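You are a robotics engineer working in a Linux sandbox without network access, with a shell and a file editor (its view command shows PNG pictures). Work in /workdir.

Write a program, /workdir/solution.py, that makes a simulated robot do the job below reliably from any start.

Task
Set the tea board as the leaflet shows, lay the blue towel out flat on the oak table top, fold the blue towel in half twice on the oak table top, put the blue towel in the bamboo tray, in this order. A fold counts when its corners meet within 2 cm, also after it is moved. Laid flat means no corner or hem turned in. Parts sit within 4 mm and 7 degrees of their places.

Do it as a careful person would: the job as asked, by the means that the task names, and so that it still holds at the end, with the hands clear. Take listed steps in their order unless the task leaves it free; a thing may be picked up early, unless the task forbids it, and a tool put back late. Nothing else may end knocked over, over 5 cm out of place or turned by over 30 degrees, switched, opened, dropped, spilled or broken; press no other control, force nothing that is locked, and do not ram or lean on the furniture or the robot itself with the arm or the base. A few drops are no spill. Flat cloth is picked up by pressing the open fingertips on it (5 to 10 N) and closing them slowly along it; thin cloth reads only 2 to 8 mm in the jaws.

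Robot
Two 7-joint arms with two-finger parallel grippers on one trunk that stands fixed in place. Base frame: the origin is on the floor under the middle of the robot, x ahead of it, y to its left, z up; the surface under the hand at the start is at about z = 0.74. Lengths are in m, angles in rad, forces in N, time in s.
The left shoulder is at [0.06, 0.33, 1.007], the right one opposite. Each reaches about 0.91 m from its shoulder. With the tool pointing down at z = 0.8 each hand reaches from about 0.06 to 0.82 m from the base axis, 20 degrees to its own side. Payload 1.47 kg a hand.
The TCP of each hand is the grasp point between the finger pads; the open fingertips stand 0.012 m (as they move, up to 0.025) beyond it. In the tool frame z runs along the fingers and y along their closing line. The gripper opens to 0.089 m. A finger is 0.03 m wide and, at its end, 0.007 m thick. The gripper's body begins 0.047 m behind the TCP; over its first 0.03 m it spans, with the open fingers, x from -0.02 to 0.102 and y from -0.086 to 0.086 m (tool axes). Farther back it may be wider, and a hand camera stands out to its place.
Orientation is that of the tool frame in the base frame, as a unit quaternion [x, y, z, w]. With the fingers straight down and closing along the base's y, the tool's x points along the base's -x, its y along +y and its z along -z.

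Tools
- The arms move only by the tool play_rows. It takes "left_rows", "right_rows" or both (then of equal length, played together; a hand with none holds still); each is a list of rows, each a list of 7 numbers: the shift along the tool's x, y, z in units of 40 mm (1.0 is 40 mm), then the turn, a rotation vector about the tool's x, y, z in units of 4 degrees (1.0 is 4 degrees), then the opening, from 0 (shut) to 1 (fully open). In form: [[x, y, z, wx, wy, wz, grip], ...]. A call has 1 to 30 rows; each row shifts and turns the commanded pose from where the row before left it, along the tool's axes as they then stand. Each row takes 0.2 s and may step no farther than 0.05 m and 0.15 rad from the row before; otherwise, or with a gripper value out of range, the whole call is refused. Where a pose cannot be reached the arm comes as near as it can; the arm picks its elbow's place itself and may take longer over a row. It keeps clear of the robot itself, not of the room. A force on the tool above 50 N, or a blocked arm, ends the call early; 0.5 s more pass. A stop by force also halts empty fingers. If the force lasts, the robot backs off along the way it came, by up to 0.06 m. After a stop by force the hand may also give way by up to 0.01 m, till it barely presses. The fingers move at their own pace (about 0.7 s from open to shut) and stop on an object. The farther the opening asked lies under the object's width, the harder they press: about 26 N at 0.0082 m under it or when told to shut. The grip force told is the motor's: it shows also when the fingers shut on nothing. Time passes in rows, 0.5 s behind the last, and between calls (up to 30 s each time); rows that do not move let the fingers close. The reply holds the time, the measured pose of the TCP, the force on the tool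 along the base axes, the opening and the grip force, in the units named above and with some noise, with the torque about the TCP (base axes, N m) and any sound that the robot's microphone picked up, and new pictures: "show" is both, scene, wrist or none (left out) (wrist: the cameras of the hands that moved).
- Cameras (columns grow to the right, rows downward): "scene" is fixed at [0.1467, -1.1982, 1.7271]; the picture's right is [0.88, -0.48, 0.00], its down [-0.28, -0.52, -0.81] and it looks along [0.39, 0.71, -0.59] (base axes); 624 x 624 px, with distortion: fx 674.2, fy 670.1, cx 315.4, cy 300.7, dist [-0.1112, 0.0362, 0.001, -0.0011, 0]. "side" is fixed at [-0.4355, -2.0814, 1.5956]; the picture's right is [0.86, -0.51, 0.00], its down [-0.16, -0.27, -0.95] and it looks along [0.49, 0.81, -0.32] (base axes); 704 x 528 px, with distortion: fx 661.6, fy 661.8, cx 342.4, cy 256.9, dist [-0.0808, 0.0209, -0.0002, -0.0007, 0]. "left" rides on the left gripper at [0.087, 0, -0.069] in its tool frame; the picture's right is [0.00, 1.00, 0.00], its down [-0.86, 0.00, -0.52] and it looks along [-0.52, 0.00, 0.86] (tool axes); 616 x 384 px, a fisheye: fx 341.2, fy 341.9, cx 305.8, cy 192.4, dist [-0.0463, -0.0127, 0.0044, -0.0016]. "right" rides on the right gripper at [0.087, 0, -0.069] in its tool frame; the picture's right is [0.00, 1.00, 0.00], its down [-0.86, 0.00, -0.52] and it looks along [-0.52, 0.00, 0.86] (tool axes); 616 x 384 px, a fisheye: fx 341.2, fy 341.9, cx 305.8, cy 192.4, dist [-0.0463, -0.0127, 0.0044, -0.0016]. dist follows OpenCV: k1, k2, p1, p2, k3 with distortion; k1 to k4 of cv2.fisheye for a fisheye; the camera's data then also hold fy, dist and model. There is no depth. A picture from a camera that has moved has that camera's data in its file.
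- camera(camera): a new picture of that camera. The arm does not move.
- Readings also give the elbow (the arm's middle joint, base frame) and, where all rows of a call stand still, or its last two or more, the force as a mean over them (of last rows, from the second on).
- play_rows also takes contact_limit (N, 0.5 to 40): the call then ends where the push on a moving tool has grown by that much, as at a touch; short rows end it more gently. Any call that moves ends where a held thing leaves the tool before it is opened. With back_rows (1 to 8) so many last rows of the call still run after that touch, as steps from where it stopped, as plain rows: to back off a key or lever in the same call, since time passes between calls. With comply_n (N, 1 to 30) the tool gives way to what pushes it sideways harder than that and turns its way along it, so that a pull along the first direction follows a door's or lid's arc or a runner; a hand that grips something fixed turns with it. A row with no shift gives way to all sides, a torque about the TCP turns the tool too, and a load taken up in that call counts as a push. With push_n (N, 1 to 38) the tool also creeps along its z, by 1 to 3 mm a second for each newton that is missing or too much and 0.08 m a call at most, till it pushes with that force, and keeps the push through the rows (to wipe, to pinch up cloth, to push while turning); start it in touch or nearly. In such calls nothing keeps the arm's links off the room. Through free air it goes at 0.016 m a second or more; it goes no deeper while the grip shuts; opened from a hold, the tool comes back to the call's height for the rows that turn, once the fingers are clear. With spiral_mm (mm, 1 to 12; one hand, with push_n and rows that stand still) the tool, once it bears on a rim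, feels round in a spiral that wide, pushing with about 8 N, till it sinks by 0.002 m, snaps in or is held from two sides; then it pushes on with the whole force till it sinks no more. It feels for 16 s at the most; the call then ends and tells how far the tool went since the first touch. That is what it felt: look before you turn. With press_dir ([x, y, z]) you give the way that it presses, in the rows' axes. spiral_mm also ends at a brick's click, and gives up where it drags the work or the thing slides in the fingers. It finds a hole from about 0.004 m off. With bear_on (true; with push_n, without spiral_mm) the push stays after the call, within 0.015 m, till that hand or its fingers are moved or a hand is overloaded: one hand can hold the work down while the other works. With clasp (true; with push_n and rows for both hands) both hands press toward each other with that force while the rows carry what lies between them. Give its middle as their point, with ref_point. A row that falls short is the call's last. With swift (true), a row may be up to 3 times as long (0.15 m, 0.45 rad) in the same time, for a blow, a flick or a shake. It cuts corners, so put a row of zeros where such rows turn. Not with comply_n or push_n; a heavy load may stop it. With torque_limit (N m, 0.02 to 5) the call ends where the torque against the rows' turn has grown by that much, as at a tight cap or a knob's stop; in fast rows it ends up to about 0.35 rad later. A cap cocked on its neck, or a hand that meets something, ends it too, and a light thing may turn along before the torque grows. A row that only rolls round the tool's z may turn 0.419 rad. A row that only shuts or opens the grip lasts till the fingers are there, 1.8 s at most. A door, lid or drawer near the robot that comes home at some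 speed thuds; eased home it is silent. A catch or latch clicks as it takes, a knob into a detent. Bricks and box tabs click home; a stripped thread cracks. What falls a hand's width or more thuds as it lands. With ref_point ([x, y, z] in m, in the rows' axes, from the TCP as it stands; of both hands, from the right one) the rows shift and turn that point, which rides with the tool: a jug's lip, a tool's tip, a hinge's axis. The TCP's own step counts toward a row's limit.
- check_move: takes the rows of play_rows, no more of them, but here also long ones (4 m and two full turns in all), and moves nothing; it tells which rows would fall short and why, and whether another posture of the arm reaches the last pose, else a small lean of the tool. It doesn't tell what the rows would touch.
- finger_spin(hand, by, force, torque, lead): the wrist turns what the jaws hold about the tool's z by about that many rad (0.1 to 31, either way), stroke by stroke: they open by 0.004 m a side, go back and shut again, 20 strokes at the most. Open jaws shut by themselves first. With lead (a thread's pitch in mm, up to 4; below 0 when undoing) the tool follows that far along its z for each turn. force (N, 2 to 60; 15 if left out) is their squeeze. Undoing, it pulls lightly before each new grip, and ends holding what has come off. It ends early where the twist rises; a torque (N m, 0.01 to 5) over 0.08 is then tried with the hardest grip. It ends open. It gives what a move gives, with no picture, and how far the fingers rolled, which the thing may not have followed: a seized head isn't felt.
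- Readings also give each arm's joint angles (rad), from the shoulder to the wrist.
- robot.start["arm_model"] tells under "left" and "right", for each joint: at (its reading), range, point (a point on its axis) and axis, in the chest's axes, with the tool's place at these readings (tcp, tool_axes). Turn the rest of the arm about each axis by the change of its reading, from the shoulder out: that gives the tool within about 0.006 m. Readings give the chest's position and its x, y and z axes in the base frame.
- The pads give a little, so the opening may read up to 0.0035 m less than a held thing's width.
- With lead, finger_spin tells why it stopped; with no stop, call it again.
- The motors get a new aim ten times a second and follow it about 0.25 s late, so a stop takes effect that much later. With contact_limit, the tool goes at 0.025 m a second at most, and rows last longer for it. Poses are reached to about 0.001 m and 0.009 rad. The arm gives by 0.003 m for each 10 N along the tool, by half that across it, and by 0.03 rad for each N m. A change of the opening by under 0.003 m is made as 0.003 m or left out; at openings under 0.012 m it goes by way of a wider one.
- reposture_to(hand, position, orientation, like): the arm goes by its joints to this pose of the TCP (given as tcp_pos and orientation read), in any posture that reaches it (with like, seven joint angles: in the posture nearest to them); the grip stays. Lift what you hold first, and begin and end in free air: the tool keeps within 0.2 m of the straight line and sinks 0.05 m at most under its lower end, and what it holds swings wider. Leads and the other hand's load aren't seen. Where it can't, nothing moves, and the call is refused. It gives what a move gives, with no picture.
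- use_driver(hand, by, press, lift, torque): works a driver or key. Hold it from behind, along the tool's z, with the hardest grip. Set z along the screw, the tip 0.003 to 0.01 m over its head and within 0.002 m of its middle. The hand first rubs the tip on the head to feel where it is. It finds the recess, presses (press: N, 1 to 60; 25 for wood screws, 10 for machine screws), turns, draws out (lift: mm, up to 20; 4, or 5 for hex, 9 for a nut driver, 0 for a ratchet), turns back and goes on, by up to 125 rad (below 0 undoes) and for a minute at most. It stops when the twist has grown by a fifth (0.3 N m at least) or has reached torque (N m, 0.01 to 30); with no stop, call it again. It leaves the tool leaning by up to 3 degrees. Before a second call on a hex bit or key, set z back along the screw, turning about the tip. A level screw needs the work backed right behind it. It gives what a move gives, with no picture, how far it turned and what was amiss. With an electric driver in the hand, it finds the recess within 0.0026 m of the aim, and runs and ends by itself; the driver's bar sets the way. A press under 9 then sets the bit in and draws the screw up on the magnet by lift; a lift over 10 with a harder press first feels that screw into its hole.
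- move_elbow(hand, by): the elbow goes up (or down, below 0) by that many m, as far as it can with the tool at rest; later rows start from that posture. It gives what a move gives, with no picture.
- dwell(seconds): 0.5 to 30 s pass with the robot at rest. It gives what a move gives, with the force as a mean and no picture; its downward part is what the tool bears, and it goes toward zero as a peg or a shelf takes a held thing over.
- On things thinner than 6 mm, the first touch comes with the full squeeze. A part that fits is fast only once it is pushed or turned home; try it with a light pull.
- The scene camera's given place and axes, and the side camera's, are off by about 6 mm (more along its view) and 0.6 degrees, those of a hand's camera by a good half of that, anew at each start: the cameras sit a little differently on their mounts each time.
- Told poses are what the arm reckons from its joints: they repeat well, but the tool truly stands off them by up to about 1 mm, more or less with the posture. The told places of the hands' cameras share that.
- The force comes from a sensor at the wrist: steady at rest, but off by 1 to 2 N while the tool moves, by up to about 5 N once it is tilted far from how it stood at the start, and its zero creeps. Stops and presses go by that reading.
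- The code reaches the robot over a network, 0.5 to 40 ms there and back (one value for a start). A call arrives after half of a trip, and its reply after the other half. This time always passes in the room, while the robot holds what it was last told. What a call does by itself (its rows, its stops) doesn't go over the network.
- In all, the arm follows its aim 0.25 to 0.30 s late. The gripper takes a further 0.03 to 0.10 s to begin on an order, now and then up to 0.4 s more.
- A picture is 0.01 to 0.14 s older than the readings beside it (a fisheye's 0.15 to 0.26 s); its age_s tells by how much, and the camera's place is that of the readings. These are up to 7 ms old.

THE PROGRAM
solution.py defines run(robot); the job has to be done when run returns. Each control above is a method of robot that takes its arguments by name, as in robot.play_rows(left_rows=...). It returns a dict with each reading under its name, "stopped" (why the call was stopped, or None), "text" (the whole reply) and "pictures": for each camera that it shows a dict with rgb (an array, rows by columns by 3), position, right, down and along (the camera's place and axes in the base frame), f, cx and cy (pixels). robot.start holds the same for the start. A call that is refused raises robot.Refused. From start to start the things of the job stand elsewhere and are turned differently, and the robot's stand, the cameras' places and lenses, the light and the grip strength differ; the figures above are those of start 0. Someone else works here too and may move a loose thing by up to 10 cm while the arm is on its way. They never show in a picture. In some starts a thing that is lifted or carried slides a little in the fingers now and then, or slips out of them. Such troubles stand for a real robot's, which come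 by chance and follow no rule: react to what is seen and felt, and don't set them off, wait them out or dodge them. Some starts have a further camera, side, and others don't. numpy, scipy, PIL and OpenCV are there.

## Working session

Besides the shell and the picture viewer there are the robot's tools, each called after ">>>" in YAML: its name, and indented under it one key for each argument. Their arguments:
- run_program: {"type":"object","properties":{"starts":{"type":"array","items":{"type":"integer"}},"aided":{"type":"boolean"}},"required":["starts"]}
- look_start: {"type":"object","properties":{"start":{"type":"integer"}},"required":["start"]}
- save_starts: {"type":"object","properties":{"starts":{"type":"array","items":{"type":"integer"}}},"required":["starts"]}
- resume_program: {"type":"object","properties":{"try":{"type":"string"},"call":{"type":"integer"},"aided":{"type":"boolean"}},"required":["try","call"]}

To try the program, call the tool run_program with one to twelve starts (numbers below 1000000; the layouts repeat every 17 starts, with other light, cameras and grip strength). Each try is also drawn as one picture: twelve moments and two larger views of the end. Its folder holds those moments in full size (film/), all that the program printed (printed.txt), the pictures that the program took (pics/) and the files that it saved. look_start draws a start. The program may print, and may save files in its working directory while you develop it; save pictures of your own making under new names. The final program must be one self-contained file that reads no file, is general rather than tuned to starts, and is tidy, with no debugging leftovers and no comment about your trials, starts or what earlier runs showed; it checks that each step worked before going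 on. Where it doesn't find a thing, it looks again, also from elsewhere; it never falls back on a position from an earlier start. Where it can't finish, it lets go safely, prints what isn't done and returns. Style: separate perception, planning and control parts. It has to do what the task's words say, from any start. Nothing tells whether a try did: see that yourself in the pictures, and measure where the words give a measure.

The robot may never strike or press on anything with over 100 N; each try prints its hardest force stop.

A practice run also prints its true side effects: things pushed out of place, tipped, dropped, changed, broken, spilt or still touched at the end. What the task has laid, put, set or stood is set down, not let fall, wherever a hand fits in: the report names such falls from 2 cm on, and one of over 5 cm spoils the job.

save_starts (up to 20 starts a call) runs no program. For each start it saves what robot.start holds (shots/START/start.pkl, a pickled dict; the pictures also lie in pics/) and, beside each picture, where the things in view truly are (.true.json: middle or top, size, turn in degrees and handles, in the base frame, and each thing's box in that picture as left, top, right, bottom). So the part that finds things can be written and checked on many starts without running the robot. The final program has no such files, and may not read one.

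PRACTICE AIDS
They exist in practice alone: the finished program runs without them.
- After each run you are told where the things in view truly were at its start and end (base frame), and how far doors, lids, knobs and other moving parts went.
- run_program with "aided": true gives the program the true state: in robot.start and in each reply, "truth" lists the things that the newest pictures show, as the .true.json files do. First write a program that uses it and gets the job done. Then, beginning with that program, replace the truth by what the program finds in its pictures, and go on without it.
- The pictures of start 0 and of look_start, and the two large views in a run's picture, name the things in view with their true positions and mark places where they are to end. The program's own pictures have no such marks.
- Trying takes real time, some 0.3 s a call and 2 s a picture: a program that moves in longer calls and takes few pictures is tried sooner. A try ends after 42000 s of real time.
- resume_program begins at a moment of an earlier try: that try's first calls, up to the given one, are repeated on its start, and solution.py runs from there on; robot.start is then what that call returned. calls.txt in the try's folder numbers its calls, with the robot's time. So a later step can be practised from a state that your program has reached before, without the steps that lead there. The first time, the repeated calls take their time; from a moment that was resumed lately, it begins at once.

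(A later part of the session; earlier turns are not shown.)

```bash
cd /workdir; cat parts/75_cloth_hands.py parts/80_towel.py
```

```text
# ---------------------------------------------------------------- control: hands on the towel

class ClothHands:
    """Pinches the towel with one hand or two, moves it by the fingertips and lets go of it."""

    EMPTY = 0.0007          # jaws that close to less than this hold nothing
    FIRM = 0.0013           # and to less than this, too little
    ASIDE = 0.22            # how far outward a hand waits that has nothing to do

    def __init__(self, station):
        self.station, self.arms, self.z = station, station.arms, station.z
        self.hands = []

    def tips(self, hand):
        pose = self.arms.pose(hand)
        return pose.p + TIP * pose.axes[:, 2]

    def middle(self):
        return np.mean([self.tips(hand) for hand in self.hands], axis=0)

    def yaws(self):
        return {hand: self.arms.pose(hand).yaw for hand in SHOULDER}

    def holding(self):
        return [hand for hand in self.hands if self.arms.opening(hand) > self.EMPTY]

    def approach(self, grasp, shut=False):
        """Brings the hands over their holds; a hand that has none gets out of the way."""
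        poses = {hand: hold.pose(grasp.yaws[hand], self.z).shifted(0.07 * UP) for hand, hold in grasp.holds.items()}
        openings = {hand: 0.0 if shut else hold.opening for hand, hold in grasp.holds.items()}
        if len(poses) == 1:
            other = OTHER[next(iter(poses))]
            return self.station.travel({**poses, other: self.station.home(other, self.ASIDE)}, openings, rest=1, ceiling=0.15)
        across = poses["left"].p - poses["right"].p
        more = unit(across) * max(0.0, 0.26 - norm(across)) / 2 + 0.055 * UP
        wide = {"left": poses["left"].shifted(more), "right": poses["right"].shifted(more * [-1, -1, 1])}
        return self.station.travel(wide, openings, ceiling=0.15) and \
            self.arms.move({hand: [within_reach(hand, pose)] for hand, pose in poses.items()}, speed=0.15, rest=1)

    def touch_down(self, poses):
        """Lowers the hands to poses in which the fingertips would be on the table; False if something is in the way."""
        self.hands = list(poses)
        if not self.arms.move({hand: [pose.shifted(0.028 * UP)] for hand, pose in poses.items()}, speed=0.12):
            return False
        self.arms.move({hand: [pose.shifted(0.004 * UP)] for hand, pose in poses.items()}, speed=0.025, contact_limit=8)
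        return all(self.arms.pose(hand).p[2] < pose.p[2] + 0.018 for hand, pose in poses.items())

    def pinch(self, grasp):
        """Presses the open fingertips down and shuts them slowly; True if every hand has cloth."""
        if not self.touch_down({hand: hold.pose(grasp.yaws[hand], self.z) for hand, hold in grasp.holds.items()}):
            return False
        hold = max(grasp.holds.values(), key=lambda hold: hold.opening)
        self.arms.jaws(dict.fromkeys(self.hands, 0.0), rows=round(hold.opening / 0.0068), before=6, after=1, push_n=hold.push)
        self.seen("pressed")
        if hold.push > 7:
            self.arms.jaws(dict.fromkeys(self.hands, 0.0), rows=3, after=1, shifts=dict.fromkeys(self.hands, 0.0004 * hold.push * UP))
        return all(self.FIRM < self.arms.opening(hand) and self.tips(hand)[2] < self.z + 0.018 for hand in self.hands)

    def shift_grip(self, grasp):
        """Lets go of a pinched ridge, which stays standing, and takes it at another place."""
        (hand, hold), = grasp.holds.items()
        pose = hold.pose(grasp.yaws[hand], self.z)
        self.arms.jaws({hand: 0.025}, rows=2, shifts={hand: 0.004 * UP})
        self.arms.go(hand, self.arms.pose(hand).shifted(0.04 * UP), speed=0.1)
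        if not self.arms.go(hand, pose.shifted(0.045 * UP), opening=hold.opening, speed=0.1, rest=1):
            return False
        self.seen("shifted")
        if hold.push:
            return self.pinch(grasp)
        return (self.arms.go(hand, pose.shifted(0.005 * UP), speed=0.05)
                and self.arms.jaws({hand: 0.0}, rows=6, after=2) and self.arms.opening(hand) > self.FIRM)

    def scoop(self, hand, wall):
        """Slips the lower finger under the spine that rests on a wall, and shuts the upper one on it."""
        self.hands, yaw = [hand], self.arms.pose(hand).yaw
        way = wall.way_under() + self.z * UP
        poses = [wall.scoop_pose(tip, yaw, wall.SCOOP_OPENING) for tip in way]
        return (self.arms.go(hand, poses[1], speed=0.08) and self.arms.go(hand, *poses[2:], speed=0.025, contact_limit=6)
                and self.arms.jaws({hand: 0.0}, rows=7, after=2, shifts={hand: wall.scoop_pose(way[-1], yaw, 0.004).p - poses[-1].p})
                and self.arms.opening(hand) > self.FIRM)

    def smooth(self, grasp):
        """Presses the shut fingertips on the cloth and opens them, which draws out a crease."""
        (hand, hold), = grasp.holds.items()
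        if self.touch_down({hand: replace(hold, opening=0.0).pose(grasp.yaws[hand], self.z)}):
            self.arms.jaws({hand: hold.opening}, rows=round(hold.opening / 0.008), before=3, after=1, push_n=5)
        self.lift_off()

    def carry(self, way, turns=None, leans=None, slack=0.0, speed=0.2, **options):
        """Takes the point between the fingertips along a way; turns and leans, if given, are the
        hands' at each stop. True if it got there with the cloth in all hands."""
        paths = {}
        for hand in self.hands:
            offset, yaw = (self.tips(hand) - self.middle())[:2], self.arms.pose(hand).yaw
            paths[hand] = [fingertips_at(hand, place + at(turned(offset - slack / 2 * unit(offset), turn), 0.0), yaw + turn, lean)
                           for place, turn, lean in zip(way, turns or [0.0] * len(way), leans or [(0, 0)] * len(way))]
        return self.arms.move(paths, speed=speed, **options) and self.holding() == self.hands

    def stretch(self, most):
        """Draws the hands apart until the cloth is taut."""
        apart = norm(self.tips("left") - self.tips("right"))
        if apart < most - 0.004:
            self.carry([self.middle()], slack=apart - most, speed=0.014, contact_limit=2.5)

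    def hang(self, lay, turn, speed):
        """Lifts the cloth and turns it on the way to the start of the lay."""
        start, first = self.middle(), lay.track()[0] + self.z * UP
        high = at(lay.middle if lay.length > 0.75 * SIDE else start, first[2])
        rise = [start + 0.04 * UP, at((2 * start + high) / 3, self.z + 0.62 * (high[2] - self.z)), high]
        shares = (0.25, 0.5, 0.75, 1.0)
        return self.carry(rise + [high + share * (first - high) for share in shares],
                          [0, 0, 0] + [share * turn for share in shares], [(0, 0)] * 6 + [lay.slant],
                          slack=0.003, speed=speed, rest=2)

    def lay_down(self, lay, speed):
        return self.carry(lay.track() + self.z * UP, leans=lay.leans(), slack=0.004, speed=speed, rest=1)

    def tip_over(self, way):
        """Lets go of an edge that was dragged along a way, and flattens it where it was held."""
        if not self.carry([at(self.middle()[:2] + 0.005 * heading(way), self.z + 0.006)], speed=0.03):
            return False
        poses = {hand: self.arms.pose(hand).shifted((self.z - self.tips(hand)[2]) * UP) for hand in self.hands}
        self.arms.jaws(dict.fromkeys(self.hands, 0.03), rows=2)
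        self.across(poses, way, (0.0, 0.028), (0.018, 0.028), speed=0.1)
        self.across(poses, way, (0.018, 0.028), openings=dict.fromkeys(self.hands, 0.0), rest=1)
        self.seen("released")
        if self.holding():
            return False
        self.flatten(poses, way)
        return True

    def smooth_hem(self, grasp):
        (hand, hold), = grasp.holds.items()
        poses, self.hands = {hand: fingertips_at(hand, at(hold.point, self.z), grasp.yaws[hand])}, [hand]
        self.across(poses, hold.way + math.pi, (0.018, 0.028), speed=0.1)
        self.flatten(poses, hold.way + math.pi)

    def flatten(self, poses, way):
        """An edge that was pinched stands curled, and would be tucked under if pressed as it is.
        So the shut fingertips tip it inward first, and then draw it flat along a way."""
        self.across(poses, way, (0.017, 0.021), (-0.01, 0.006), speed=0.035, rest=1)
        self.arms.jaws(dict.fromkeys(self.hands, 0.0), rows=4, before=3, push_n=4,
                       shifts={hand: 0.022 * closing_line(pose, way) for hand, pose in poses.items()})
        self.lift_off()
        self.seen("flat")

    def across(self, poses, way, *stops, **options):
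        """Moves the hands across an edge, through stops that lie out from the poses and over them."""
        self.arms.move({hand: [pose.shifted(out * closing_line(pose, way) + height * UP) for out, height in stops]
                        for hand, pose in poses.items()}, **options)

    def seen(self, tag):
        pass

    def lift_off(self):
        self.arms.move({hand: [self.arms.pose(hand).shifted(0.06 * UP)] for hand in self.hands}, speed=0.1)

    def draw(self, wall, way, leans):
        """Draws the held spine along a way toward a wall of the tray, or over it."""
        return self.carry(way + self.z * UP, leans=[wall.lean(angle) for angle in leans], speed=0.08, rest=1)

    def set_down(self, place):
        """Brings held cloth down on the table as it comes, as near to a place as the arms allow."""
        for share in (1.0, 0.5, 0.0):
            here = self.middle()
            over = here + share * (at(place, min(here[2], self.z + 0.22)) - here)
            if here[2] > self.z + 0.035 and self.holding():
                self.hands = self.holding()
                self.carry([over, at(over, self.z + 0.025)], speed=0.12)

    def let_go(self, way=None):
        """Opens the jaws and lifts them, drawing them off the cloth along a way."""
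        away = np.zeros(2) if way is None else heading(way)
        self.arms.jaws(dict.fromkeys(self.hands, 0.05 if way is None else 0.03), rows=2)
        poses = {hand: self.arms.pose(hand) for hand in self.hands}
        self.arms.move({hand: [fingertips_at(hand, self.tips(hand) + by, pose.yaw, pose.lean)
                               for by in (at(0.03 * away, 0.018), at(0.035 * away, 0.07))]
                        for hand, pose in poses.items()}, speed=0.1)
        self.hands = []

# ---------------------------------------------------------------- the job: the towel

class Towel:
    """Spreads the towel, folds it twice and lays it in the tray. The right hand does the looking."""

    LOOKOUTS = ((0.42, 0.16), (0.4, -0.2), (0.3, 0.2), (0.55, 0.1), (0.45, -0.45))
    PATIENCE = 70           # how often the towel is taken up before it is folded as it lies
    STROKES = 5             # at most, after each lay

    def __init__(self, station, tea):
        self.station, self.arms, self.tea, self.z = station, station.arms, tea, station.z
        self.hands = ClothHands(station)
        self.cloth = self.tray = self.around = None
        self.place = tea.towel[:, :2].mean(0) if len(tea.towel) else np.array(self.LOOKOUTS[0])
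        self.barred = []            # hands and the places that they have failed to get to
        self.spine = 0.0            # the way that the first fold faces
        self.open_side = 0.0        # and the way that the towel's own corners lie in the folded towel
        self.curled = None          # the way that the hem faces that was held last
        self.wall = self.stower = self.stow_yaw = None
        self.takes = self.misses = 0

    def run(self):
        self.look()
        while True:
            self.spread()
            if self.fold_once() and self.fold_again() and self.stow():
                return
            if self.takes >= self.PATIENCE:
                raise Unfinished("the towel is not folded in the tray")
            self.loosen()

    def leeway(self, least):
        """What the checks let pass; it doubles over the last third of the patience."""
        return least * np.interp(self.takes / self.PATIENCE, (0.67, 1.0), (1.0, 2.0))

    # -- looking

    def view_of(self, place):
        """A picture from high over a place, with the left hand out of it."""
        out = place - SHOULDER["right"][:2]
        slope = 1.6 * max(0.0, norm(out) - 0.72)
        pose = looking_at(at(place - 0.07 * unit(out), self.z), 0.45, angle_of(out) - math.pi, 0.6 + slope)
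        aside = np.array([0.36, np.clip(place[1] + 0.36, 0.45, 0.65), self.z + 0.28])
        self.station.travel({"right": pose, "left": Pose(aside, allowed_yaw("left", aside, self.arms.pose("left").yaw))},
                            {"right": MAX_OPENING}, rest=2, ceiling=0.15)
        view = self.station.view("right")
        self.station.table.add(view, self.z)
        return view

    def find_tray(self):
        for place in ([] if self.tray is None else [self.tray.middle]) + [np.array(place) for place in self.LOOKOUTS]:
            found = find_tray(self.view_of(place), self.z)
            if found:
                self.tray = found
                return
        raise Unfinished("the tray was not found")

    def look(self, height=0.0):
        """Finds the towel, whose edges are at some height; the tray and the free room are brought up to date as well."""
        lookouts = iter(self.LOOKOUTS)
        for _ in range(len(self.LOOKOUTS) + 3):
            view = self.view_of(self.place)
            cloth = Cloth(view, self.z + height, self.place)
            moved, self.place = norm(cloth.middle - self.place), cloth.middle
            if cloth.whole or (cloth.found and moved < 0.02):
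                break
            if not cloth.found:
                self.place = np.array(next(lookouts, self.LOOKOUTS[0]))
        if not cloth.found:
            raise Unfinished("the towel was not found")
        if self.tray is None or fit_tray(view, self.tray, self.z).quality < 0.6:
            self.tray = find_tray(view, self.z) or self.tray
        if self.tray is None:
            self.find_tray()
        self.station.table.add_under(cloth.grid[cloth.mask][::5])
        self.tea.towel = np.zeros((0, 3))
        self.cloth = cloth
        self.around = Surroundings(self.station.table, self.tea.board, self.tray, self.tea.clutter(), self.z, self.barred)

    def still_there(self, grasp):
        """Whether a hand, over its hold, sees the towel where it was. Only the right camera's seat is known well."""
        hand = max(grasp.holds)
        radius, leeway = (0.14, 0.008) if self.cloth.frame and self.cloth.area > 0.4 * SIDE ** 2 else (0.06, 0.018)
        moved = self.cloth.moved(self.station.view(hand), grasp.holds[hand].point, radius, self.z)
        print("    moved", hand, round(moved * 1000, 1), round(leeway * 1000))
        return moved < max(leeway, 0.014 * (hand == "left")) + 0.003 * self.misses

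    # -- handling

    def take(self, grasp):
        """Pinches the towel; if that fails, looks at it again."""
        self.takes += 1
        if not self.hands.approach(grasp):
            self.barred += [(hand, hold.point) for hand, hold in grasp.holds.items()]
        elif self.still_there(grasp):
            if self.hands.pinch(grasp):
                self.misses, self.barred = 0, []
                return True
            self.hands.let_go()
        self.misses += 1
        self.look()
        return False

    def hang_and_lay(self, grasp, lay, speed):
        """Lays the held towel down, still holding it. True if it went as planned."""
        hands = self.hands
        if not hands.hang(lay, grasp.turn, speed):
            return False
        if len(hands.hands) == 2:
            hands.stretch(SIDE - 0.02)
        return hands.holding() == hands.hands and hands.lay_down(lay, speed)

    def put_down(self, lay):
        """Lets go of the towel, after bringing it down on the table if it is not there yet."""
        hands = self.hands
        if len(hands.holding()) == 1 < len(hands.hands):
            hands.hands = hands.holding()
            empty = OTHER[hands.hands[0]]
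            self.station.travel({empty: self.station.home(empty, hands.ASIDE)})
            if hands.middle()[2] > self.z + 0.2:
                lay = plan_tip_lay(self.around, hands.hands[0]) or lay
                hands.lay_down(lay, 0.2)
        hands.set_down(lay.middle)
        self.place = lay.middle
        hands.let_go(lay.way)

    def lay_anew(self, *planners):
        """Hangs the towel up and lays it down as the first planner that finds a way says."""
        depth = 0.036 + 0.012 * (self.misses % 3)
        plan = next(filter(None, (planner(self.cloth, self.around, self.hands.yaws(), depth) for planner in planners)), None)
        if plan is None:
            raise Unfinished("the towel lies where it cannot be taken")
        grasp, lay = plan
        if not self.take(grasp):
            return False
        self.place, self.curled = lay.middle, lay.way
        self.open_side += 2.0
        if not (self.hang_and_lay(grasp, lay, speed=0.2) and self.hands.tip_over(lay.way)):
            self.put_down(lay)
        self.look()
        return True

    def smooth(self, leeway, done):
        """Makes one stroke, as that may shift the towel; False if there is none left to make."""
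        strokes = [(self.hands.smooth_hem, stroke) for stroke in hem_strokes(self.cloth, self.curled, leeway)] if self.curled is not None else []
        strokes += [(self.hands.smooth, stroke) for stroke in corner_strokes(self.cloth.frame, leeway)]
        for make, stroke in strokes:
            fresh = all(make != other or norm(stroke.point - self.cloth.middle - place) > 0.03 for other, place in done)
            grasp = fresh and plan_stroke(stroke, self.around, self.hands.yaws())
            if grasp and self.hands.approach(grasp, shut=True):
                done.append((make, stroke.point - self.cloth.middle))
                make(grasp)
                self.look()
                return True
        return False

    # -- the steps

    def spread(self):
        """Lays the towel anew until it lies open, then smooths it. Where that gets no further,
        it is hung from one tip."""
        best, stalled, strokes = 0.0, 0.0, []
        while not self.cloth.is_flat(self.leeway(0.0075)):
            cloth = self.cloth
            if cloth.is_open() and len(strokes) < self.STROKES and self.smooth(self.leeway(0.0075), strokes):
                continue
            if self.takes >= self.PATIENCE:
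                raise Unfinished("the towel did not come flat")
            if not self.misses:
                stalled = 0.0 if cloth.area > best + 0.004 else stalled + np.interp(cloth.area / SIDE ** 2, (0.7, 0.9), (1.0, 0.25))
                best = max(best, cloth.area)
            planners = [plan_two_hand_spread, plan_one_hand_spread, partial(plan_unfold, self.open_side)]
            if stalled >= 2 or self.misses >= 3:
                planners.insert(0, planners[1 if cloth.area > 0.55 * SIDE ** 2 or self.takes % 2 else 2])
                best, stalled = 0.0, 0.0
            if self.lay_anew(*planners):
                strokes = []

    def loosen(self):
        """Undoes a fold that is not good enough, or moves an open towel that could not be folded where it lay."""
        unfold = partial(plan_unfold, self.open_side)
        for _ in range(3):
            if self.lay_anew(plan_two_hand_spread if self.cloth.is_open() else unfold, plan_one_hand_spread, unfold):
                return

    def fold_once(self):
        for _ in range(3):
            plan = self.cloth.is_open() and plan_first_fold(self.cloth, self.around, self.hands.yaws())
            if plan and self.take(plan[0]):
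                done = self.hang_and_lay(*plan, speed=0.11)
                self.put_down(plan[1])
                self.spine, self.open_side = plan[1].way, plan[1].way + math.pi
                self.look(0.002)
                return done and self.is_folded(SIDE, SIDE / 2, 0.01)
        return False

    def fold_again(self):
        """Makes the second fold on the table, and leaves it leaning against a wall of the tray."""
        for _ in range(3):
            plan = self.is_folded(SIDE, SIDE / 2, 0.014) and plan_second_fold(self.cloth, self.spine, self.around, self.hands.yaws(), self.tray)
            if plan and self.take(plan[2][0]):
                grasp, lay, grasps, self.wall = plan
                self.stower, = grasp.holds
                done = (all(map(self.hands.shift_grip, grasps[1:])) and self.hang_and_lay(grasp, lay, speed=0.11)
                        and self.hands.draw(self.wall, self.wall.way_onto(), [FOLD_LEAN] * 3))
                yaw = self.arms.pose(self.stower).yaw
                self.put_down(lay)
                self.place, self.stow_yaw = self.wall.foot - SIDE / 4 * heading(self.wall.way), yaw
                self.open_side = angle_of(-heading(self.wall.way) - heading(self.spine + grasp.turn))
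                self.look(0.004)
                return done and self.is_folded(SIDE / 2, SIDE / 2, 0.013)
        return False

    def stow(self):
        hands, wall, hand = self.hands, self.wall, self.stower
        over = wall.scoop_pose(wall.way_under()[0] + self.z * UP, self.stow_yaw, wall.SCOOP_OPENING)
        done = self.station.travel({hand: over, OTHER[hand]: self.station.home(OTHER[hand], hands.ASIDE)},
                                   {hand: wall.SCOOP_OPENING}, rest=1, ceiling=0.15)
        if done:
            self.station.view(hand)
            done = hands.scoop(hand, wall) and hands.draw(wall, wall.way_in(), (0.7, 0.6, 0.5))
            hands.let_go(wall.way)
        self.place = self.tray.middle
        self.look(TRAY_FLOOR + 0.004)
        return done and self.is_folded(SIDE / 2, SIDE / 2, 0.009) and self.tray.beyond(self.cloth.outline).max() < 0

    def is_folded(self, length, width, leeway):
        return self.cloth.misfit(length, width) < self.leeway(leeway)
```

```bash
cd /workdir; cat parts/44_cloth_plan.py
```

```text
# ---------------------------------------------------------------- planning: handling the towel

TIP = finger_reach(0.0)
NEAREST = 0.22              # that a hand on the table should come to its shoulder


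@dataclass
class Hold:
    """Where the open fingertips land: to either side of a point, along a way. With a tilt the
    hand leans, so that the finger behind bears too when it lands beside the cloth."""
    point: np.ndarray
    way: float
    opening: float
    tilt: float = 0.0
    push: float = 7.0

    def pose(self, yaw, z):
        pose = Pose(at(self.point, z), yaw, self.tilt * heading(self.way))
        return pose.shifted(-finger_reach(self.opening) * pose.axes[:, 2])


def edge_hold(point, inward, depth):
    """One finger lands on the table beside the outline, the other at some depth within it."""
    return Hold(point + (depth - 0.012) / 2 * heading(inward), inward, depth + 0.012, 0.03)


@dataclass
class Lay:
    """A place for cloth of some length, and the way along which the hands drag it there.
    At the end they lean by lean, with the fingers pointing back along the cloth. At first they
    lean by slant, so that one end of the lower hem touches down before the other."""
    length: float
    held: float             # of the length, in and beyond the jaws
    lean: float
    onward: float = 0.0     # how far the hands go on along the table afterward
    slide: float = 0.075    # how far the lower hem is dragged
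    middle: np.ndarray = field(default_factory=lambda: np.zeros(2))
    way: float = 0.0
    slant: np.ndarray = field(default_factory=lambda: np.zeros(2))
    merit: float = 0.0

    LEANS = (0.0, 0.0, 0.0, 0.2, 0.7, 1.0)
    SLANTS = (1.0, 1.0, 1.0, 1.0, 0.5, 0.0)

    def track(self):
        """The way of the fingertips, or of the point between them, with heights over the table.
        It sinks slowly while the lower hem touches down, so that this trails and isn't tucked under."""
        free, last = self.length - self.held, self.length / 2 - self.held
        first = last - free - self.slide
        stops = ((first, free + 0.028), (first + 0.028, free), (first + 0.078, free - 0.012), (first + 0.133, free - 0.032),
                 (last - 0.025, 0.05), (last, 0.014))
        return np.array([at(self.middle + ahead * heading(self.way), height + 0.03 * share * norm(self.slant))
                         for (ahead, height), share in zip(stops, self.SLANTS)])

    def leans(self):
        return [slant * self.slant - share * self.lean * heading(self.way) for share, slant in zip(self.LEANS, self.SLANTS)]

    def across(self):
        """From the right hand to the left one."""
        side = left_of(heading(self.way))
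        return side if side[1] > 0 else -side

    def ends(self, hand, hands, z):
        """Where one of the hands has its fingertips at first, and at the very last."""
        aside = self.across() * math.copysign(SIDE / 2 - 0.03, SHOULDER[hand][1]) * (len(hands) == 2)
        return self.track()[[0, -1]] + at([aside, aside + self.onward * heading(self.way)], z)


@dataclass
class Grasp:
    """Holds for one hand or both, the yaws to take them at, and how far the hands turn afterward."""
    holds: dict
    yaws: dict
    turn: float
    merit: float


class Surroundings:
    """The bare table that the towel may lie on, the things that the hands must keep clear of,
    and the places that a hand has failed to get to."""

    def __init__(self, table, board, tray, clutter, z, barred):
        self.z, self.barred, self.tray = z, barred, tray
        rim, outs = tray.rim(41)
        self.clutter = np.vstack([clutter] + [at(rim + side * 0.003 * outs, z + TRAY_RIM) for side in (-1, 1)])
        self.inland = table.inland()
        on_board = np.all(abs(turned(MAP_GRID - board.middle[:2], -board.yaw)) < BOARD_SIZE / 2, -1)
        free = table.surface() & (self.inland > 0.005) & ~on_board & (tray.beyond(MAP_GRID) > 0.003)
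        self.room = (ndimage.distance_transform_edt(free) - ndimage.distance_transform_edt(~free) - 0.5) * MAP_STEP

    def room_at(self, points):
        """How far points are from anything but bare table."""
        return self.room[map_cells(points)]

    def inland_at(self, points):
        return self.inland[map_cells(points)]

    def is_barred(self, hand, hold):
        """Whether the hand has failed to get there, or might pinch the tray's wall through the cloth."""
        swept = hold.point + np.linspace(-0.5, 0.5, 9)[:, None] * hold.opening * heading(hold.way)
        return (abs(self.tray.beyond(swept)).min() < 0.02
                or any(hand == other and norm(hold.point - place) < 0.02 for other, place in self.barred))


def fingertips_at(hand, place, yaw, lean=(0.0, 0.0)):
    """The pose with the shut fingertips at a place, leaning outward if the arm needs that."""
    outward = unit(place[:2] - SHOULDER[hand][:2])
    for angle in np.arange(0.0, 1.2, 0.05):
        pose = Pose(place, yaw, np.asarray(lean) + outward * angle)
        pose = pose.shifted(-TIP * pose.axes[:, 2])
        if arm_stretch(hand, pose) < EASY_STRETCH + 0.03 * (place[2] < 0.8):
            break
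    return pose


def closing_line(pose, way):
    """The level line that a hand's fingers close along, in the sense nearer to a way."""
    line = unit(at(pose.axes[:, 1], 0.0))
    return line * np.sign(line[:2] @ heading(way))


def hand_points(pose, opening):
    """Points all over a hand, as clutter for the other one."""
    shares = np.array(list(itertools.product((0, 0.5, 1), (0, 1), (0, 0.5, 1))))
    local = np.vstack([low + shares * (high - low) for low, high in hand_boxes(opening)])
    return pose.p + np.vstack([local, local * [1, -1, 1]]) @ pose.axes.T


def arms_apart(places):
    """How far the right arm stays to the right of the left hand, and the left arm to the left of the right one."""
    gaps = []
    for hand, side in (("right", 1), ("left", -1)):
        arm, other = places[hand] - SHOULDER[hand][:2], places[OTHER[hand]] - SHOULDER[hand][:2]
        beyond = other @ unit(arm) > norm(arm)
        gaps.append(norm(other - arm) if beyond else side * other @ left_of(unit(arm)))
    return min(gaps)


def plan_lay(around, hands, lay, width, ways):
    """The lay at its best place and along the best of the ways; or None. With no width, the cloth
    hangs from a tip. It stays over the table all the while, in case it slips."""
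    half, along = lay.length / 2, np.linspace(0, 1, 7)[:, None]
    edge = np.array([[half, 0], [half, width / 2], [-half, width / 2], [-half, 0]] if width else
                    [[half, 0], [half, 0.03], [-0.3 * half, 0.11], [-half, 0.02]])
    shape = np.vstack([a + along * (b - a) for a, b in zip(edge, edge[1:])])
    shape = np.vstack([shape, shape * [1, -1], shape * [1, 0]])
    slid = shape[shape[:, 0] < -0.9 * half] - [lay.slide, 0.0]
    middles = MAP_GRID[::2][around.room[::2] > 0.07]

    def merits(way):
        hung = middles[:, None] + turned(slid, way)
        room = np.hstack([around.room_at(middles[:, None] + turned(shape, way)), around.room_at(hung) + 0.03])
        merit = (-10 * np.mean(np.maximum(0.05 - room, 0) ** 2, 1) / 0.05 - 4 * np.maximum(0.008 - room.min(1), 0)
                 - np.maximum(0.05 - around.inland_at(hung).min(1), 0) - 0.02 * abs(math.sin(way)) * (len(hands) == 2))
        for hand in SHOULDER:
            merit -= 0.5 * (np.linalg.norm(middles - SHOULDER[hand][:2], axis=1) - 0.62).clip(0)
        for hand in hands:
            ends = replace(lay, way=way).ends(hand, hands, 0.0)
            for place, limit, swing in zip(ends, (0.66 - 0.5 * (lay.length - SIDE), 0.67), (0.0, 0.2 * lay.lean)):
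                reach = np.linalg.norm(middles + place[:2] + swing * heading(way) - SHOULDER[hand][:2], axis=1)
                merit -= np.maximum(reach - limit, NEAREST + swing - reach).clip(0) + 0.02 * reach / len(hands)
        return merit

    def hands_fit(placed):
        return all(max(hand_room(fingertips_at(hand, placed.ends(hand, hands, around.z)[1], placed.way + side, placed.leans()[-1]),
                                 0.04, around.clutter) for side in (-math.pi / 2, math.pi / 2)) > 0.009 for hand in hands)

    table = np.array([merits(way) for way in ways])
    ranked = zip(*np.unravel_index(np.argsort(-table, axis=None)[:3000:6], table.shape))
    return next(filter(hands_fit, (replace(lay, middle=middles[j], way=ways[i], merit=table[i, j]) for i, j in ranked)), None)


def plan_grasp(holds, around, yaws_now, turn=0.0, lay=None):
    """The best yaws for holds, such that the hands still fit when they have turned by turn and
    stand at the end of the lay. The merit is the least room; None if there is none."""
    def options(hand):
        hold, found = holds[hand], []
        for yaw in wrap(hold.way + math.pi / 2, math.pi) + math.pi * np.arange(-3, 4):
            first = last = hold.pose(yaw, around.z)
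            if lay:
                last = fingertips_at(hand, lay.ends(hand, holds, around.z)[1], yaw + turn, lay.leans()[-1])
            if wrist_allows(hand, first) and wrist_allows(hand, last) and not around.is_barred(hand, hold):
                room = min(3 * hand_room(first, hold.opening, around.clutter) - 0.009,
                           3 * hand_room(last, 0.04, around.clutter) - 0.009,
                           FULL_STRETCH - arm_stretch(hand, first), norm(hold.point - SHOULDER[hand][:2]) - NEAREST + 0.02)
                found.append((first, last, room))
        return found

    best = None
    for choice in itertools.product(*map(options, holds)):
        room = min(0.03, *(room for _, _, room in choice))
        if len(choice) == 2:
            opening = max(hold.opening for hold in holds.values())
            room = min(room, *(hand_room(choice[0][k], opening, hand_points(choice[1][k], opening)) - 0.012 for k in (0, 1)))
        yaws = {hand: first.yaw for hand, (first, _, _) in zip(holds, choice)}
        merit = room - 0.0005 * sum(abs(yaws[hand] - yaws_now[hand]) for hand in holds)
        if room > 0 and (best is None or merit > best.merit):
            best = Grasp(holds, yaws, turn, merit)
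    return best


# ---------------------------------------------------------------- planning: spreading the towel

def spread_lay(length):
    return Lay(length, 0.028, 0.0, onward=0.024)


def hold_at(cloth, index, depth):
    return edge_hold(cloth.outline[index], angle_of(cloth.inward[index]), depth)


def corner_holds(cloth, corner, side, depth):
    """Holds on one side of a corner (0 is the counterclockwise one), each with its worth."""
    inward = angle_of(corner.sides[side]) + (math.pi / 2, -math.pi / 2)[side]
    for inset, worth in ((0.022, 1.0), (0.036, 0.7), (0.052, 0.4)):
        distances = np.linalg.norm(cloth.outline - corner.point - (inset + 0.4 * corner.missing) * corner.sides[side], axis=1)
        index = np.argmin(distances)
        if inset < 0.03 or (distances[index] < 0.005 and cloth.inward[index] @ heading(inward) > 0.92):
            yield edge_hold(cloth.outline[index], inward, depth), worth


def hold_pairs(cloth, depth):
    """Pairs of holds as (worth, hold, hold, whether both are at corners). Hung from the two ends
    of a hem the towel comes flat; from a corner and another place it shows that corner's neighbour."""
    def is_direct(first, last):
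        way = cloth.stretch(first, last)
        return len(way) * cloth.PACE < 1.15 * norm(cloth.outline[way[0]] - cloth.outline[way[-1]]) + 0.02

    straight = np.exp(-(ndimage.maximum_filter1d(abs(cloth.bends(7)), 11, mode="wrap") / 0.7) ** 2)
    for a, b in itertools.permutations(cloth.corners, 2):
        apart, direct = norm(a.point - b.point), is_direct(a.index, b.index)
        if 0.14 < apart < SIDE + 0.02:
            worth = a.chance * b.chance * (1.0 if direct else 0.55) * min(1.0, 0.2 + 3 * apart)
            for (first, x), (second, y) in itertools.product(corner_holds(cloth, a, 0, depth), corner_holds(cloth, b, 1, depth)):
                yield worth * x * y, first, second, direct and apart > SIDE - 0.04
    for corner, side in itertools.product(cloth.corners, (0, 1)):
        for index in range(0, len(cloth.outline), 6):
            ends = (corner.index, index) if side == 0 else (index, corner.index)
            way, apart = cloth.stretch(*ends), norm(cloth.outline[index] - corner.point)
            if 0.14 < apart < SIDE and len(way) < 0.55 * len(cloth.outline):
                on_hem = cloth.hem[way].mean() * cloth.hem[index] * is_direct(*ends)
                worth = (corner.chance * straight[index] * (0.08 + 0.14 * cloth.level[index] + 1.5 * apart * on_hem)
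                         * min(1.0, 0.3 / (len(way) * cloth.PACE)))
                for first, x in corner_holds(cloth, corner, side, depth):
                    yield worth * x, first, hold_at(cloth, index, depth), False


def plan_two_hand_spread(cloth, around, yaws_now, depth):
    """A grasp and a lay that drags the cloth after the hands without turning it over; or None."""
    lays, best, best_worth = {}, None, 0.015
    for worth, a, b, whole_hem in sorted(hold_pairs(cloth, depth), key=lambda pair: -pair[0])[:150]:
        for right, left in ((a, b), (b, a)):
            across = left.point - right.point
            if worth <= best_worth or unit(across)[1] < -0.35 or arms_apart({"left": left.point, "right": right.point}) < 0.115:
                continue
            way = 0.0 if (cloth.middle - right.point) @ left_of(across) > 0 else math.pi
            if (way, whole_hem) not in lays:
                lays[way, whole_hem] = plan_lay(around, list(SHOULDER), spread_lay(SIDE if whole_hem else SIDE + 0.04), SIDE,
                                                way + np.radians(np.arange(-20, 21, 5)))
            lay = lays[way, whole_hem]
            if lay is None:
                continue
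            turn = wrap(angle_of(lay.across()) - angle_of(across))
            grasp = plan_grasp({"right": right, "left": left}, around, yaws_now, turn, lay)
            merit = grasp and worth * (0.85 + 5 * grasp.merit) * (1 - 0.1 * abs(turn)) * math.exp(2 * lay.merit)
            if grasp and merit > best_worth:
                best, best_worth = (grasp, lay), merit
    return best


def plan_turn(hand, hold, facing, lay, around, yaws_now):
    """A grasp for one hand, which then turns what faces one way into the way of the lay; or None."""
    turn = wrap(lay.way - facing)
    grasps = [plan_grasp({hand: hold}, around, yaws_now, choice, lay) for choice in (turn, turn - math.copysign(2 * math.pi, turn))]
    return max(filter(None, grasps), key=lambda grasp: grasp.merit - 0.003 * abs(grasp.turn), default=None)


def best_plan(plans):
    return max((plan for plan in plans if plan[0]), default=None,
               key=lambda plan: plan[0].merit + plan[1].merit - 0.004 * abs(plan[0].turn))


def plan_tip_lay(around, hand):
    return plan_lay(around, [hand], spread_lay(1.3 * SIDE), 0.0, np.radians(np.arange(0, 360, 15)))


def plan_hanging(holds, around, yaws_now, middle):
    """A grasp for one hand at the worthiest hold that it can take, and a lay; or None."""
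    lays = {hand: plan_tip_lay(around, hand) for hand in SHOULDER}
    for _, hold in sorted(holds, key=lambda entry: -entry[0]):
        plan = best_plan((plan_turn(hand, hold, angle_of(hold.point - middle), lay, around, yaws_now), lay)
                         for hand, lay in lays.items() if lay)
        if plan:
            return plan
    return None


def plan_one_hand_spread(cloth, around, yaws_now, depth):
    """Like plan_two_hand_spread, for one hand: hung from one tip, all of the cloth comes loose."""
    holds = [(worth * (0.2 + corner.chance + max(0.0, corner.sides[0] @ corner.sides[1])), hold)
             for corner in cloth.corners for side in (0, 1) for hold, worth in corner_holds(cloth, corner, side, depth)]
    holds += [(0.1 * cloth.level[index], hold_at(cloth, index, depth)) for index in range(0, len(cloth.outline), 12)]
    return plan_hanging(holds, around, yaws_now, cloth.middle)


def plan_unfold(open_side, cloth, around, yaws_now, opening):
    """The same for a towel that lies in layers, which are thought to be loose toward open_side.
    A small pinch on top of them takes only the uppermost."""
    holds = [(unit(corner.point - cloth.middle) @ heading(open_side),
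              Hold(corner.point + 0.042 * unit(corner.sides.sum(0)), angle_of(side), opening))
             for corner in cloth.corners for side in corner.sides]
    holds += [(-1.0, Hold(cloth.middle + 0.01 * way, angle_of(way), opening)) for way in spokes(6)]
    return plan_hanging(holds, around, yaws_now, cloth.middle)


def corner_strokes(frame, leeway):
    """Strokes out along the diagonal at the corners that look short."""
    inwards = [unit(frame.corners.mean(0) - corner) for corner in frame.corners]
    return [Hold(corner + 0.048 * inward, angle_of(inward), 0.08)
            for corner, inward, gap in zip(frame.corners, inwards, frame.gaps) if gap > leeway]


def hem_strokes(cloth, way, leeway):
    """Strokes across the hem that faces a way, where that looks short; the shortest place first."""
    found = []
    for share in np.linspace(0.15, 0.85, 8):
        near, far = cloth.frame.between(cloth.frame.facing(way), share)
        line = near + np.linspace(-0.015, 0.03, 46)[:, None] * unit(far - near)
        point = line[np.argmax(cloth.at(cloth.mask * 1.0, line) > 0.5)]
        found.append((SIDE - norm(far - point) - 0.004 * abs(share - 0.5), Hold(point, angle_of(far - near), 0.05)))
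    return [stroke for short, stroke in sorted(found, key=lambda entry: -entry[0]) if short > leeway]


def plan_stroke(stroke, around, yaws_now):
    grasps = [plan_grasp({hand: stroke}, around, yaws_now) for hand in SHOULDER]
    return max(filter(None, grasps), default=None,
               key=lambda grasp: grasp.merit - 0.05 * norm(stroke.point - SHOULDER[next(iter(grasp.holds))][:2]))


# ---------------------------------------------------------------- planning: folding and stowing
# The towel is folded by pinching up its middle line: the halves hang side by side and are laid down together.

FOLD_LEAN = 0.6
SECOND = {"holds": [(0.018, 0.052, 10), (0.07, 0.04, 14)]}


def plan_first_fold(cloth, around, yaws_now):
    """A grasp on both ends of a middle line of the flat towel, and a lay; or None."""
    lay = plan_lay(around, list(SHOULDER), Lay(SIDE / 2, 0.028, FOLD_LEAN), SIDE, np.radians(np.arange(-20, 21, 5)))
    plans = []
    for edge in (0, 1) if lay else ():
        lines = [cloth.frame.between(edge, share) for share in (0.085, 0.915)]
        right, left = sorted((Hold(cloth.halfway(a, b), angle_of(b - a), 0.044) for a, b in lines),
                             key=lambda hold: hold.point[1])
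        if arms_apart({"left": left.point, "right": right.point}) > 0.13:
            turn = wrap(angle_of(lay.across()) - angle_of(left.point - right.point))
            plans.append((plan_grasp({"right": right, "left": left}, around, yaws_now, turn, lay), lay))
    return best_plan(plans)


@dataclass
class Wall:
    """A side of the tray: the middle of its outer foot, and the way from there into the tray.
    The folded towel's spine is rested on it, so that a finger gets under all four layers."""
    foot: np.ndarray
    way: float

    SHORT = 0.06            # how far before the wall the fold is laid flat
    PINCHED, SCOOPED = 0.015, 0.021         # how much of the spine is in the jaws
    SCOOP_LEAN, SCOOP_OPENING = 0.7, 0.06

    def places(self, *stops):
        """Places by how far they are past the wall and over the table."""
        return np.array([at(self.foot + past * heading(self.way), height) for past, height in stops])

    def lean(self, angle):
        return -angle * heading(self.way)

    def lay(self, slide):
        middle = self.foot - (self.SHORT + SIDE / 4) * heading(self.way)
        return Lay(SIDE / 2, self.PINCHED, FOLD_LEAN, slide=slide, middle=middle, way=self.way)

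    def way_onto(self):
        """The fingertips' way from the end of the lay onto the rim."""
        return self.places((-0.025, TRAY_RIM + 0.016), (0.008, TRAY_RIM + 0.016), (0.014, TRAY_RIM + 0.009))

    def way_in(self):
        """The fingertips' way from the rim to where the towel lies in the middle of the tray."""
        end = TRAY_HALF + 0.005 + SIDE / 4 - self.SCOOPED
        return self.places((0.02, 0.05), (end - 0.025, 0.05), (end, TRAY_FLOOR + 0.016))

    def scoop_pose(self, tip, yaw, opening):
        """The leaning hand with the inner edge of its lower fingertip at a place."""
        pose = Pose(tip, yaw, self.lean(self.SCOOP_LEAN))
        across = at(-heading(self.way) * math.cos(self.SCOOP_LEAN), math.sin(self.SCOOP_LEAN))
        return pose.shifted(opening / 2 * across - finger_reach(opening) * pose.axes[:, 2])

    def way_under(self):
        """The lower fingertip's way down into the tray, under the spine and up with it."""
        return self.places((0.065, 0.07), (0.052, 0.022), (0.05, 0.013), (0.022, 0.013), (0.012, 0.02), (0.005, 0.029))


def tray_walls(tray):
    return [Wall(tray.middle - (TRAY_HALF + 0.0025) * heading(way), way) for way in tray.yaw + np.arange(4) * math.pi / 2]


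def lay_before(wall, hand, around):
    """The lay that ends before a wall, with as long a slide as there is room for. Its merit
    is zero if the longest one fits, and the arm reaches all the way."""
    def rated(slide):
        lay = wall.lay(slide)
        lying, dragged = (lay.middle + turned(plane_grid((-back, -SIDE / 4), (SIDE / 4, SIDE / 4 + 0.001), SIDE / 12), wall.way)
                          for back in (SIDE / 4 + 0.03, slide + 0.06))
        room = min(around.room_at(lying).min() - 0.008, around.room_at(dragged).min() + 0.01, around.inland_at(lay.track()[0]) - 0.03)
        reaches = [norm(place[:2] + swing * heading(wall.way) - SHOULDER[hand][:2])
                   for place, swing in ((lay.track()[0], 0.0), (wall.foot, 0.16), (wall.way_in()[-1], 0.13))]
        return replace(lay, merit=4 * min(room, 0.0) + min(0.0, 0.68 - max(reaches)) + min(0.0, min(reaches) - 0.27)
                       + 0.3 * (slide - 0.16))

    return max(map(rated, (0.16, 0.13, 0.1, 0.075)), key=lambda lay: lay.merit)


def plan_second_fold(cloth, spine, around, yaws_now, tray):
    """Grasps for one hand across the middle of the once folded towel, a lay and the wall that it
    leads to; or None. The first fold faces the way spine. Only there must both layers rise
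    together, so the first grasp raises a ridge from there, and the last one carries the towel."""
    edge = (cloth.frame.facing(spine) + 3) % 4
    holds = []
    for inset, opening, push in SECOND["holds"]:
        a, b = cloth.frame.between(edge, 1 - inset / cloth.frame.sides[edge])
        holds.append(Hold(cloth.halfway(a, b), angle_of(b - a), opening, push=push))
    plans = []
    for wall, hand in itertools.product(tray_walls(tray), SHOULDER):
        lay = lay_before(wall, hand, around)
        for side in (0.0, math.pi) if lay.merit > -0.18 else ():
            last = plan_turn(hand, holds[-1], holds[-1].way + side, lay, around, yaws_now)
            grasps = last and [plan_grasp({hand: hold}, around, last.yaws) for hold in holds[:-1]]
            if last and all(grasps):
                plans.append((last, replace(lay, slant=0.2 * heading(holds[-1].way + math.pi / 2 + last.turn)), grasps + [last], wall))
    return best_plan(plans)
```

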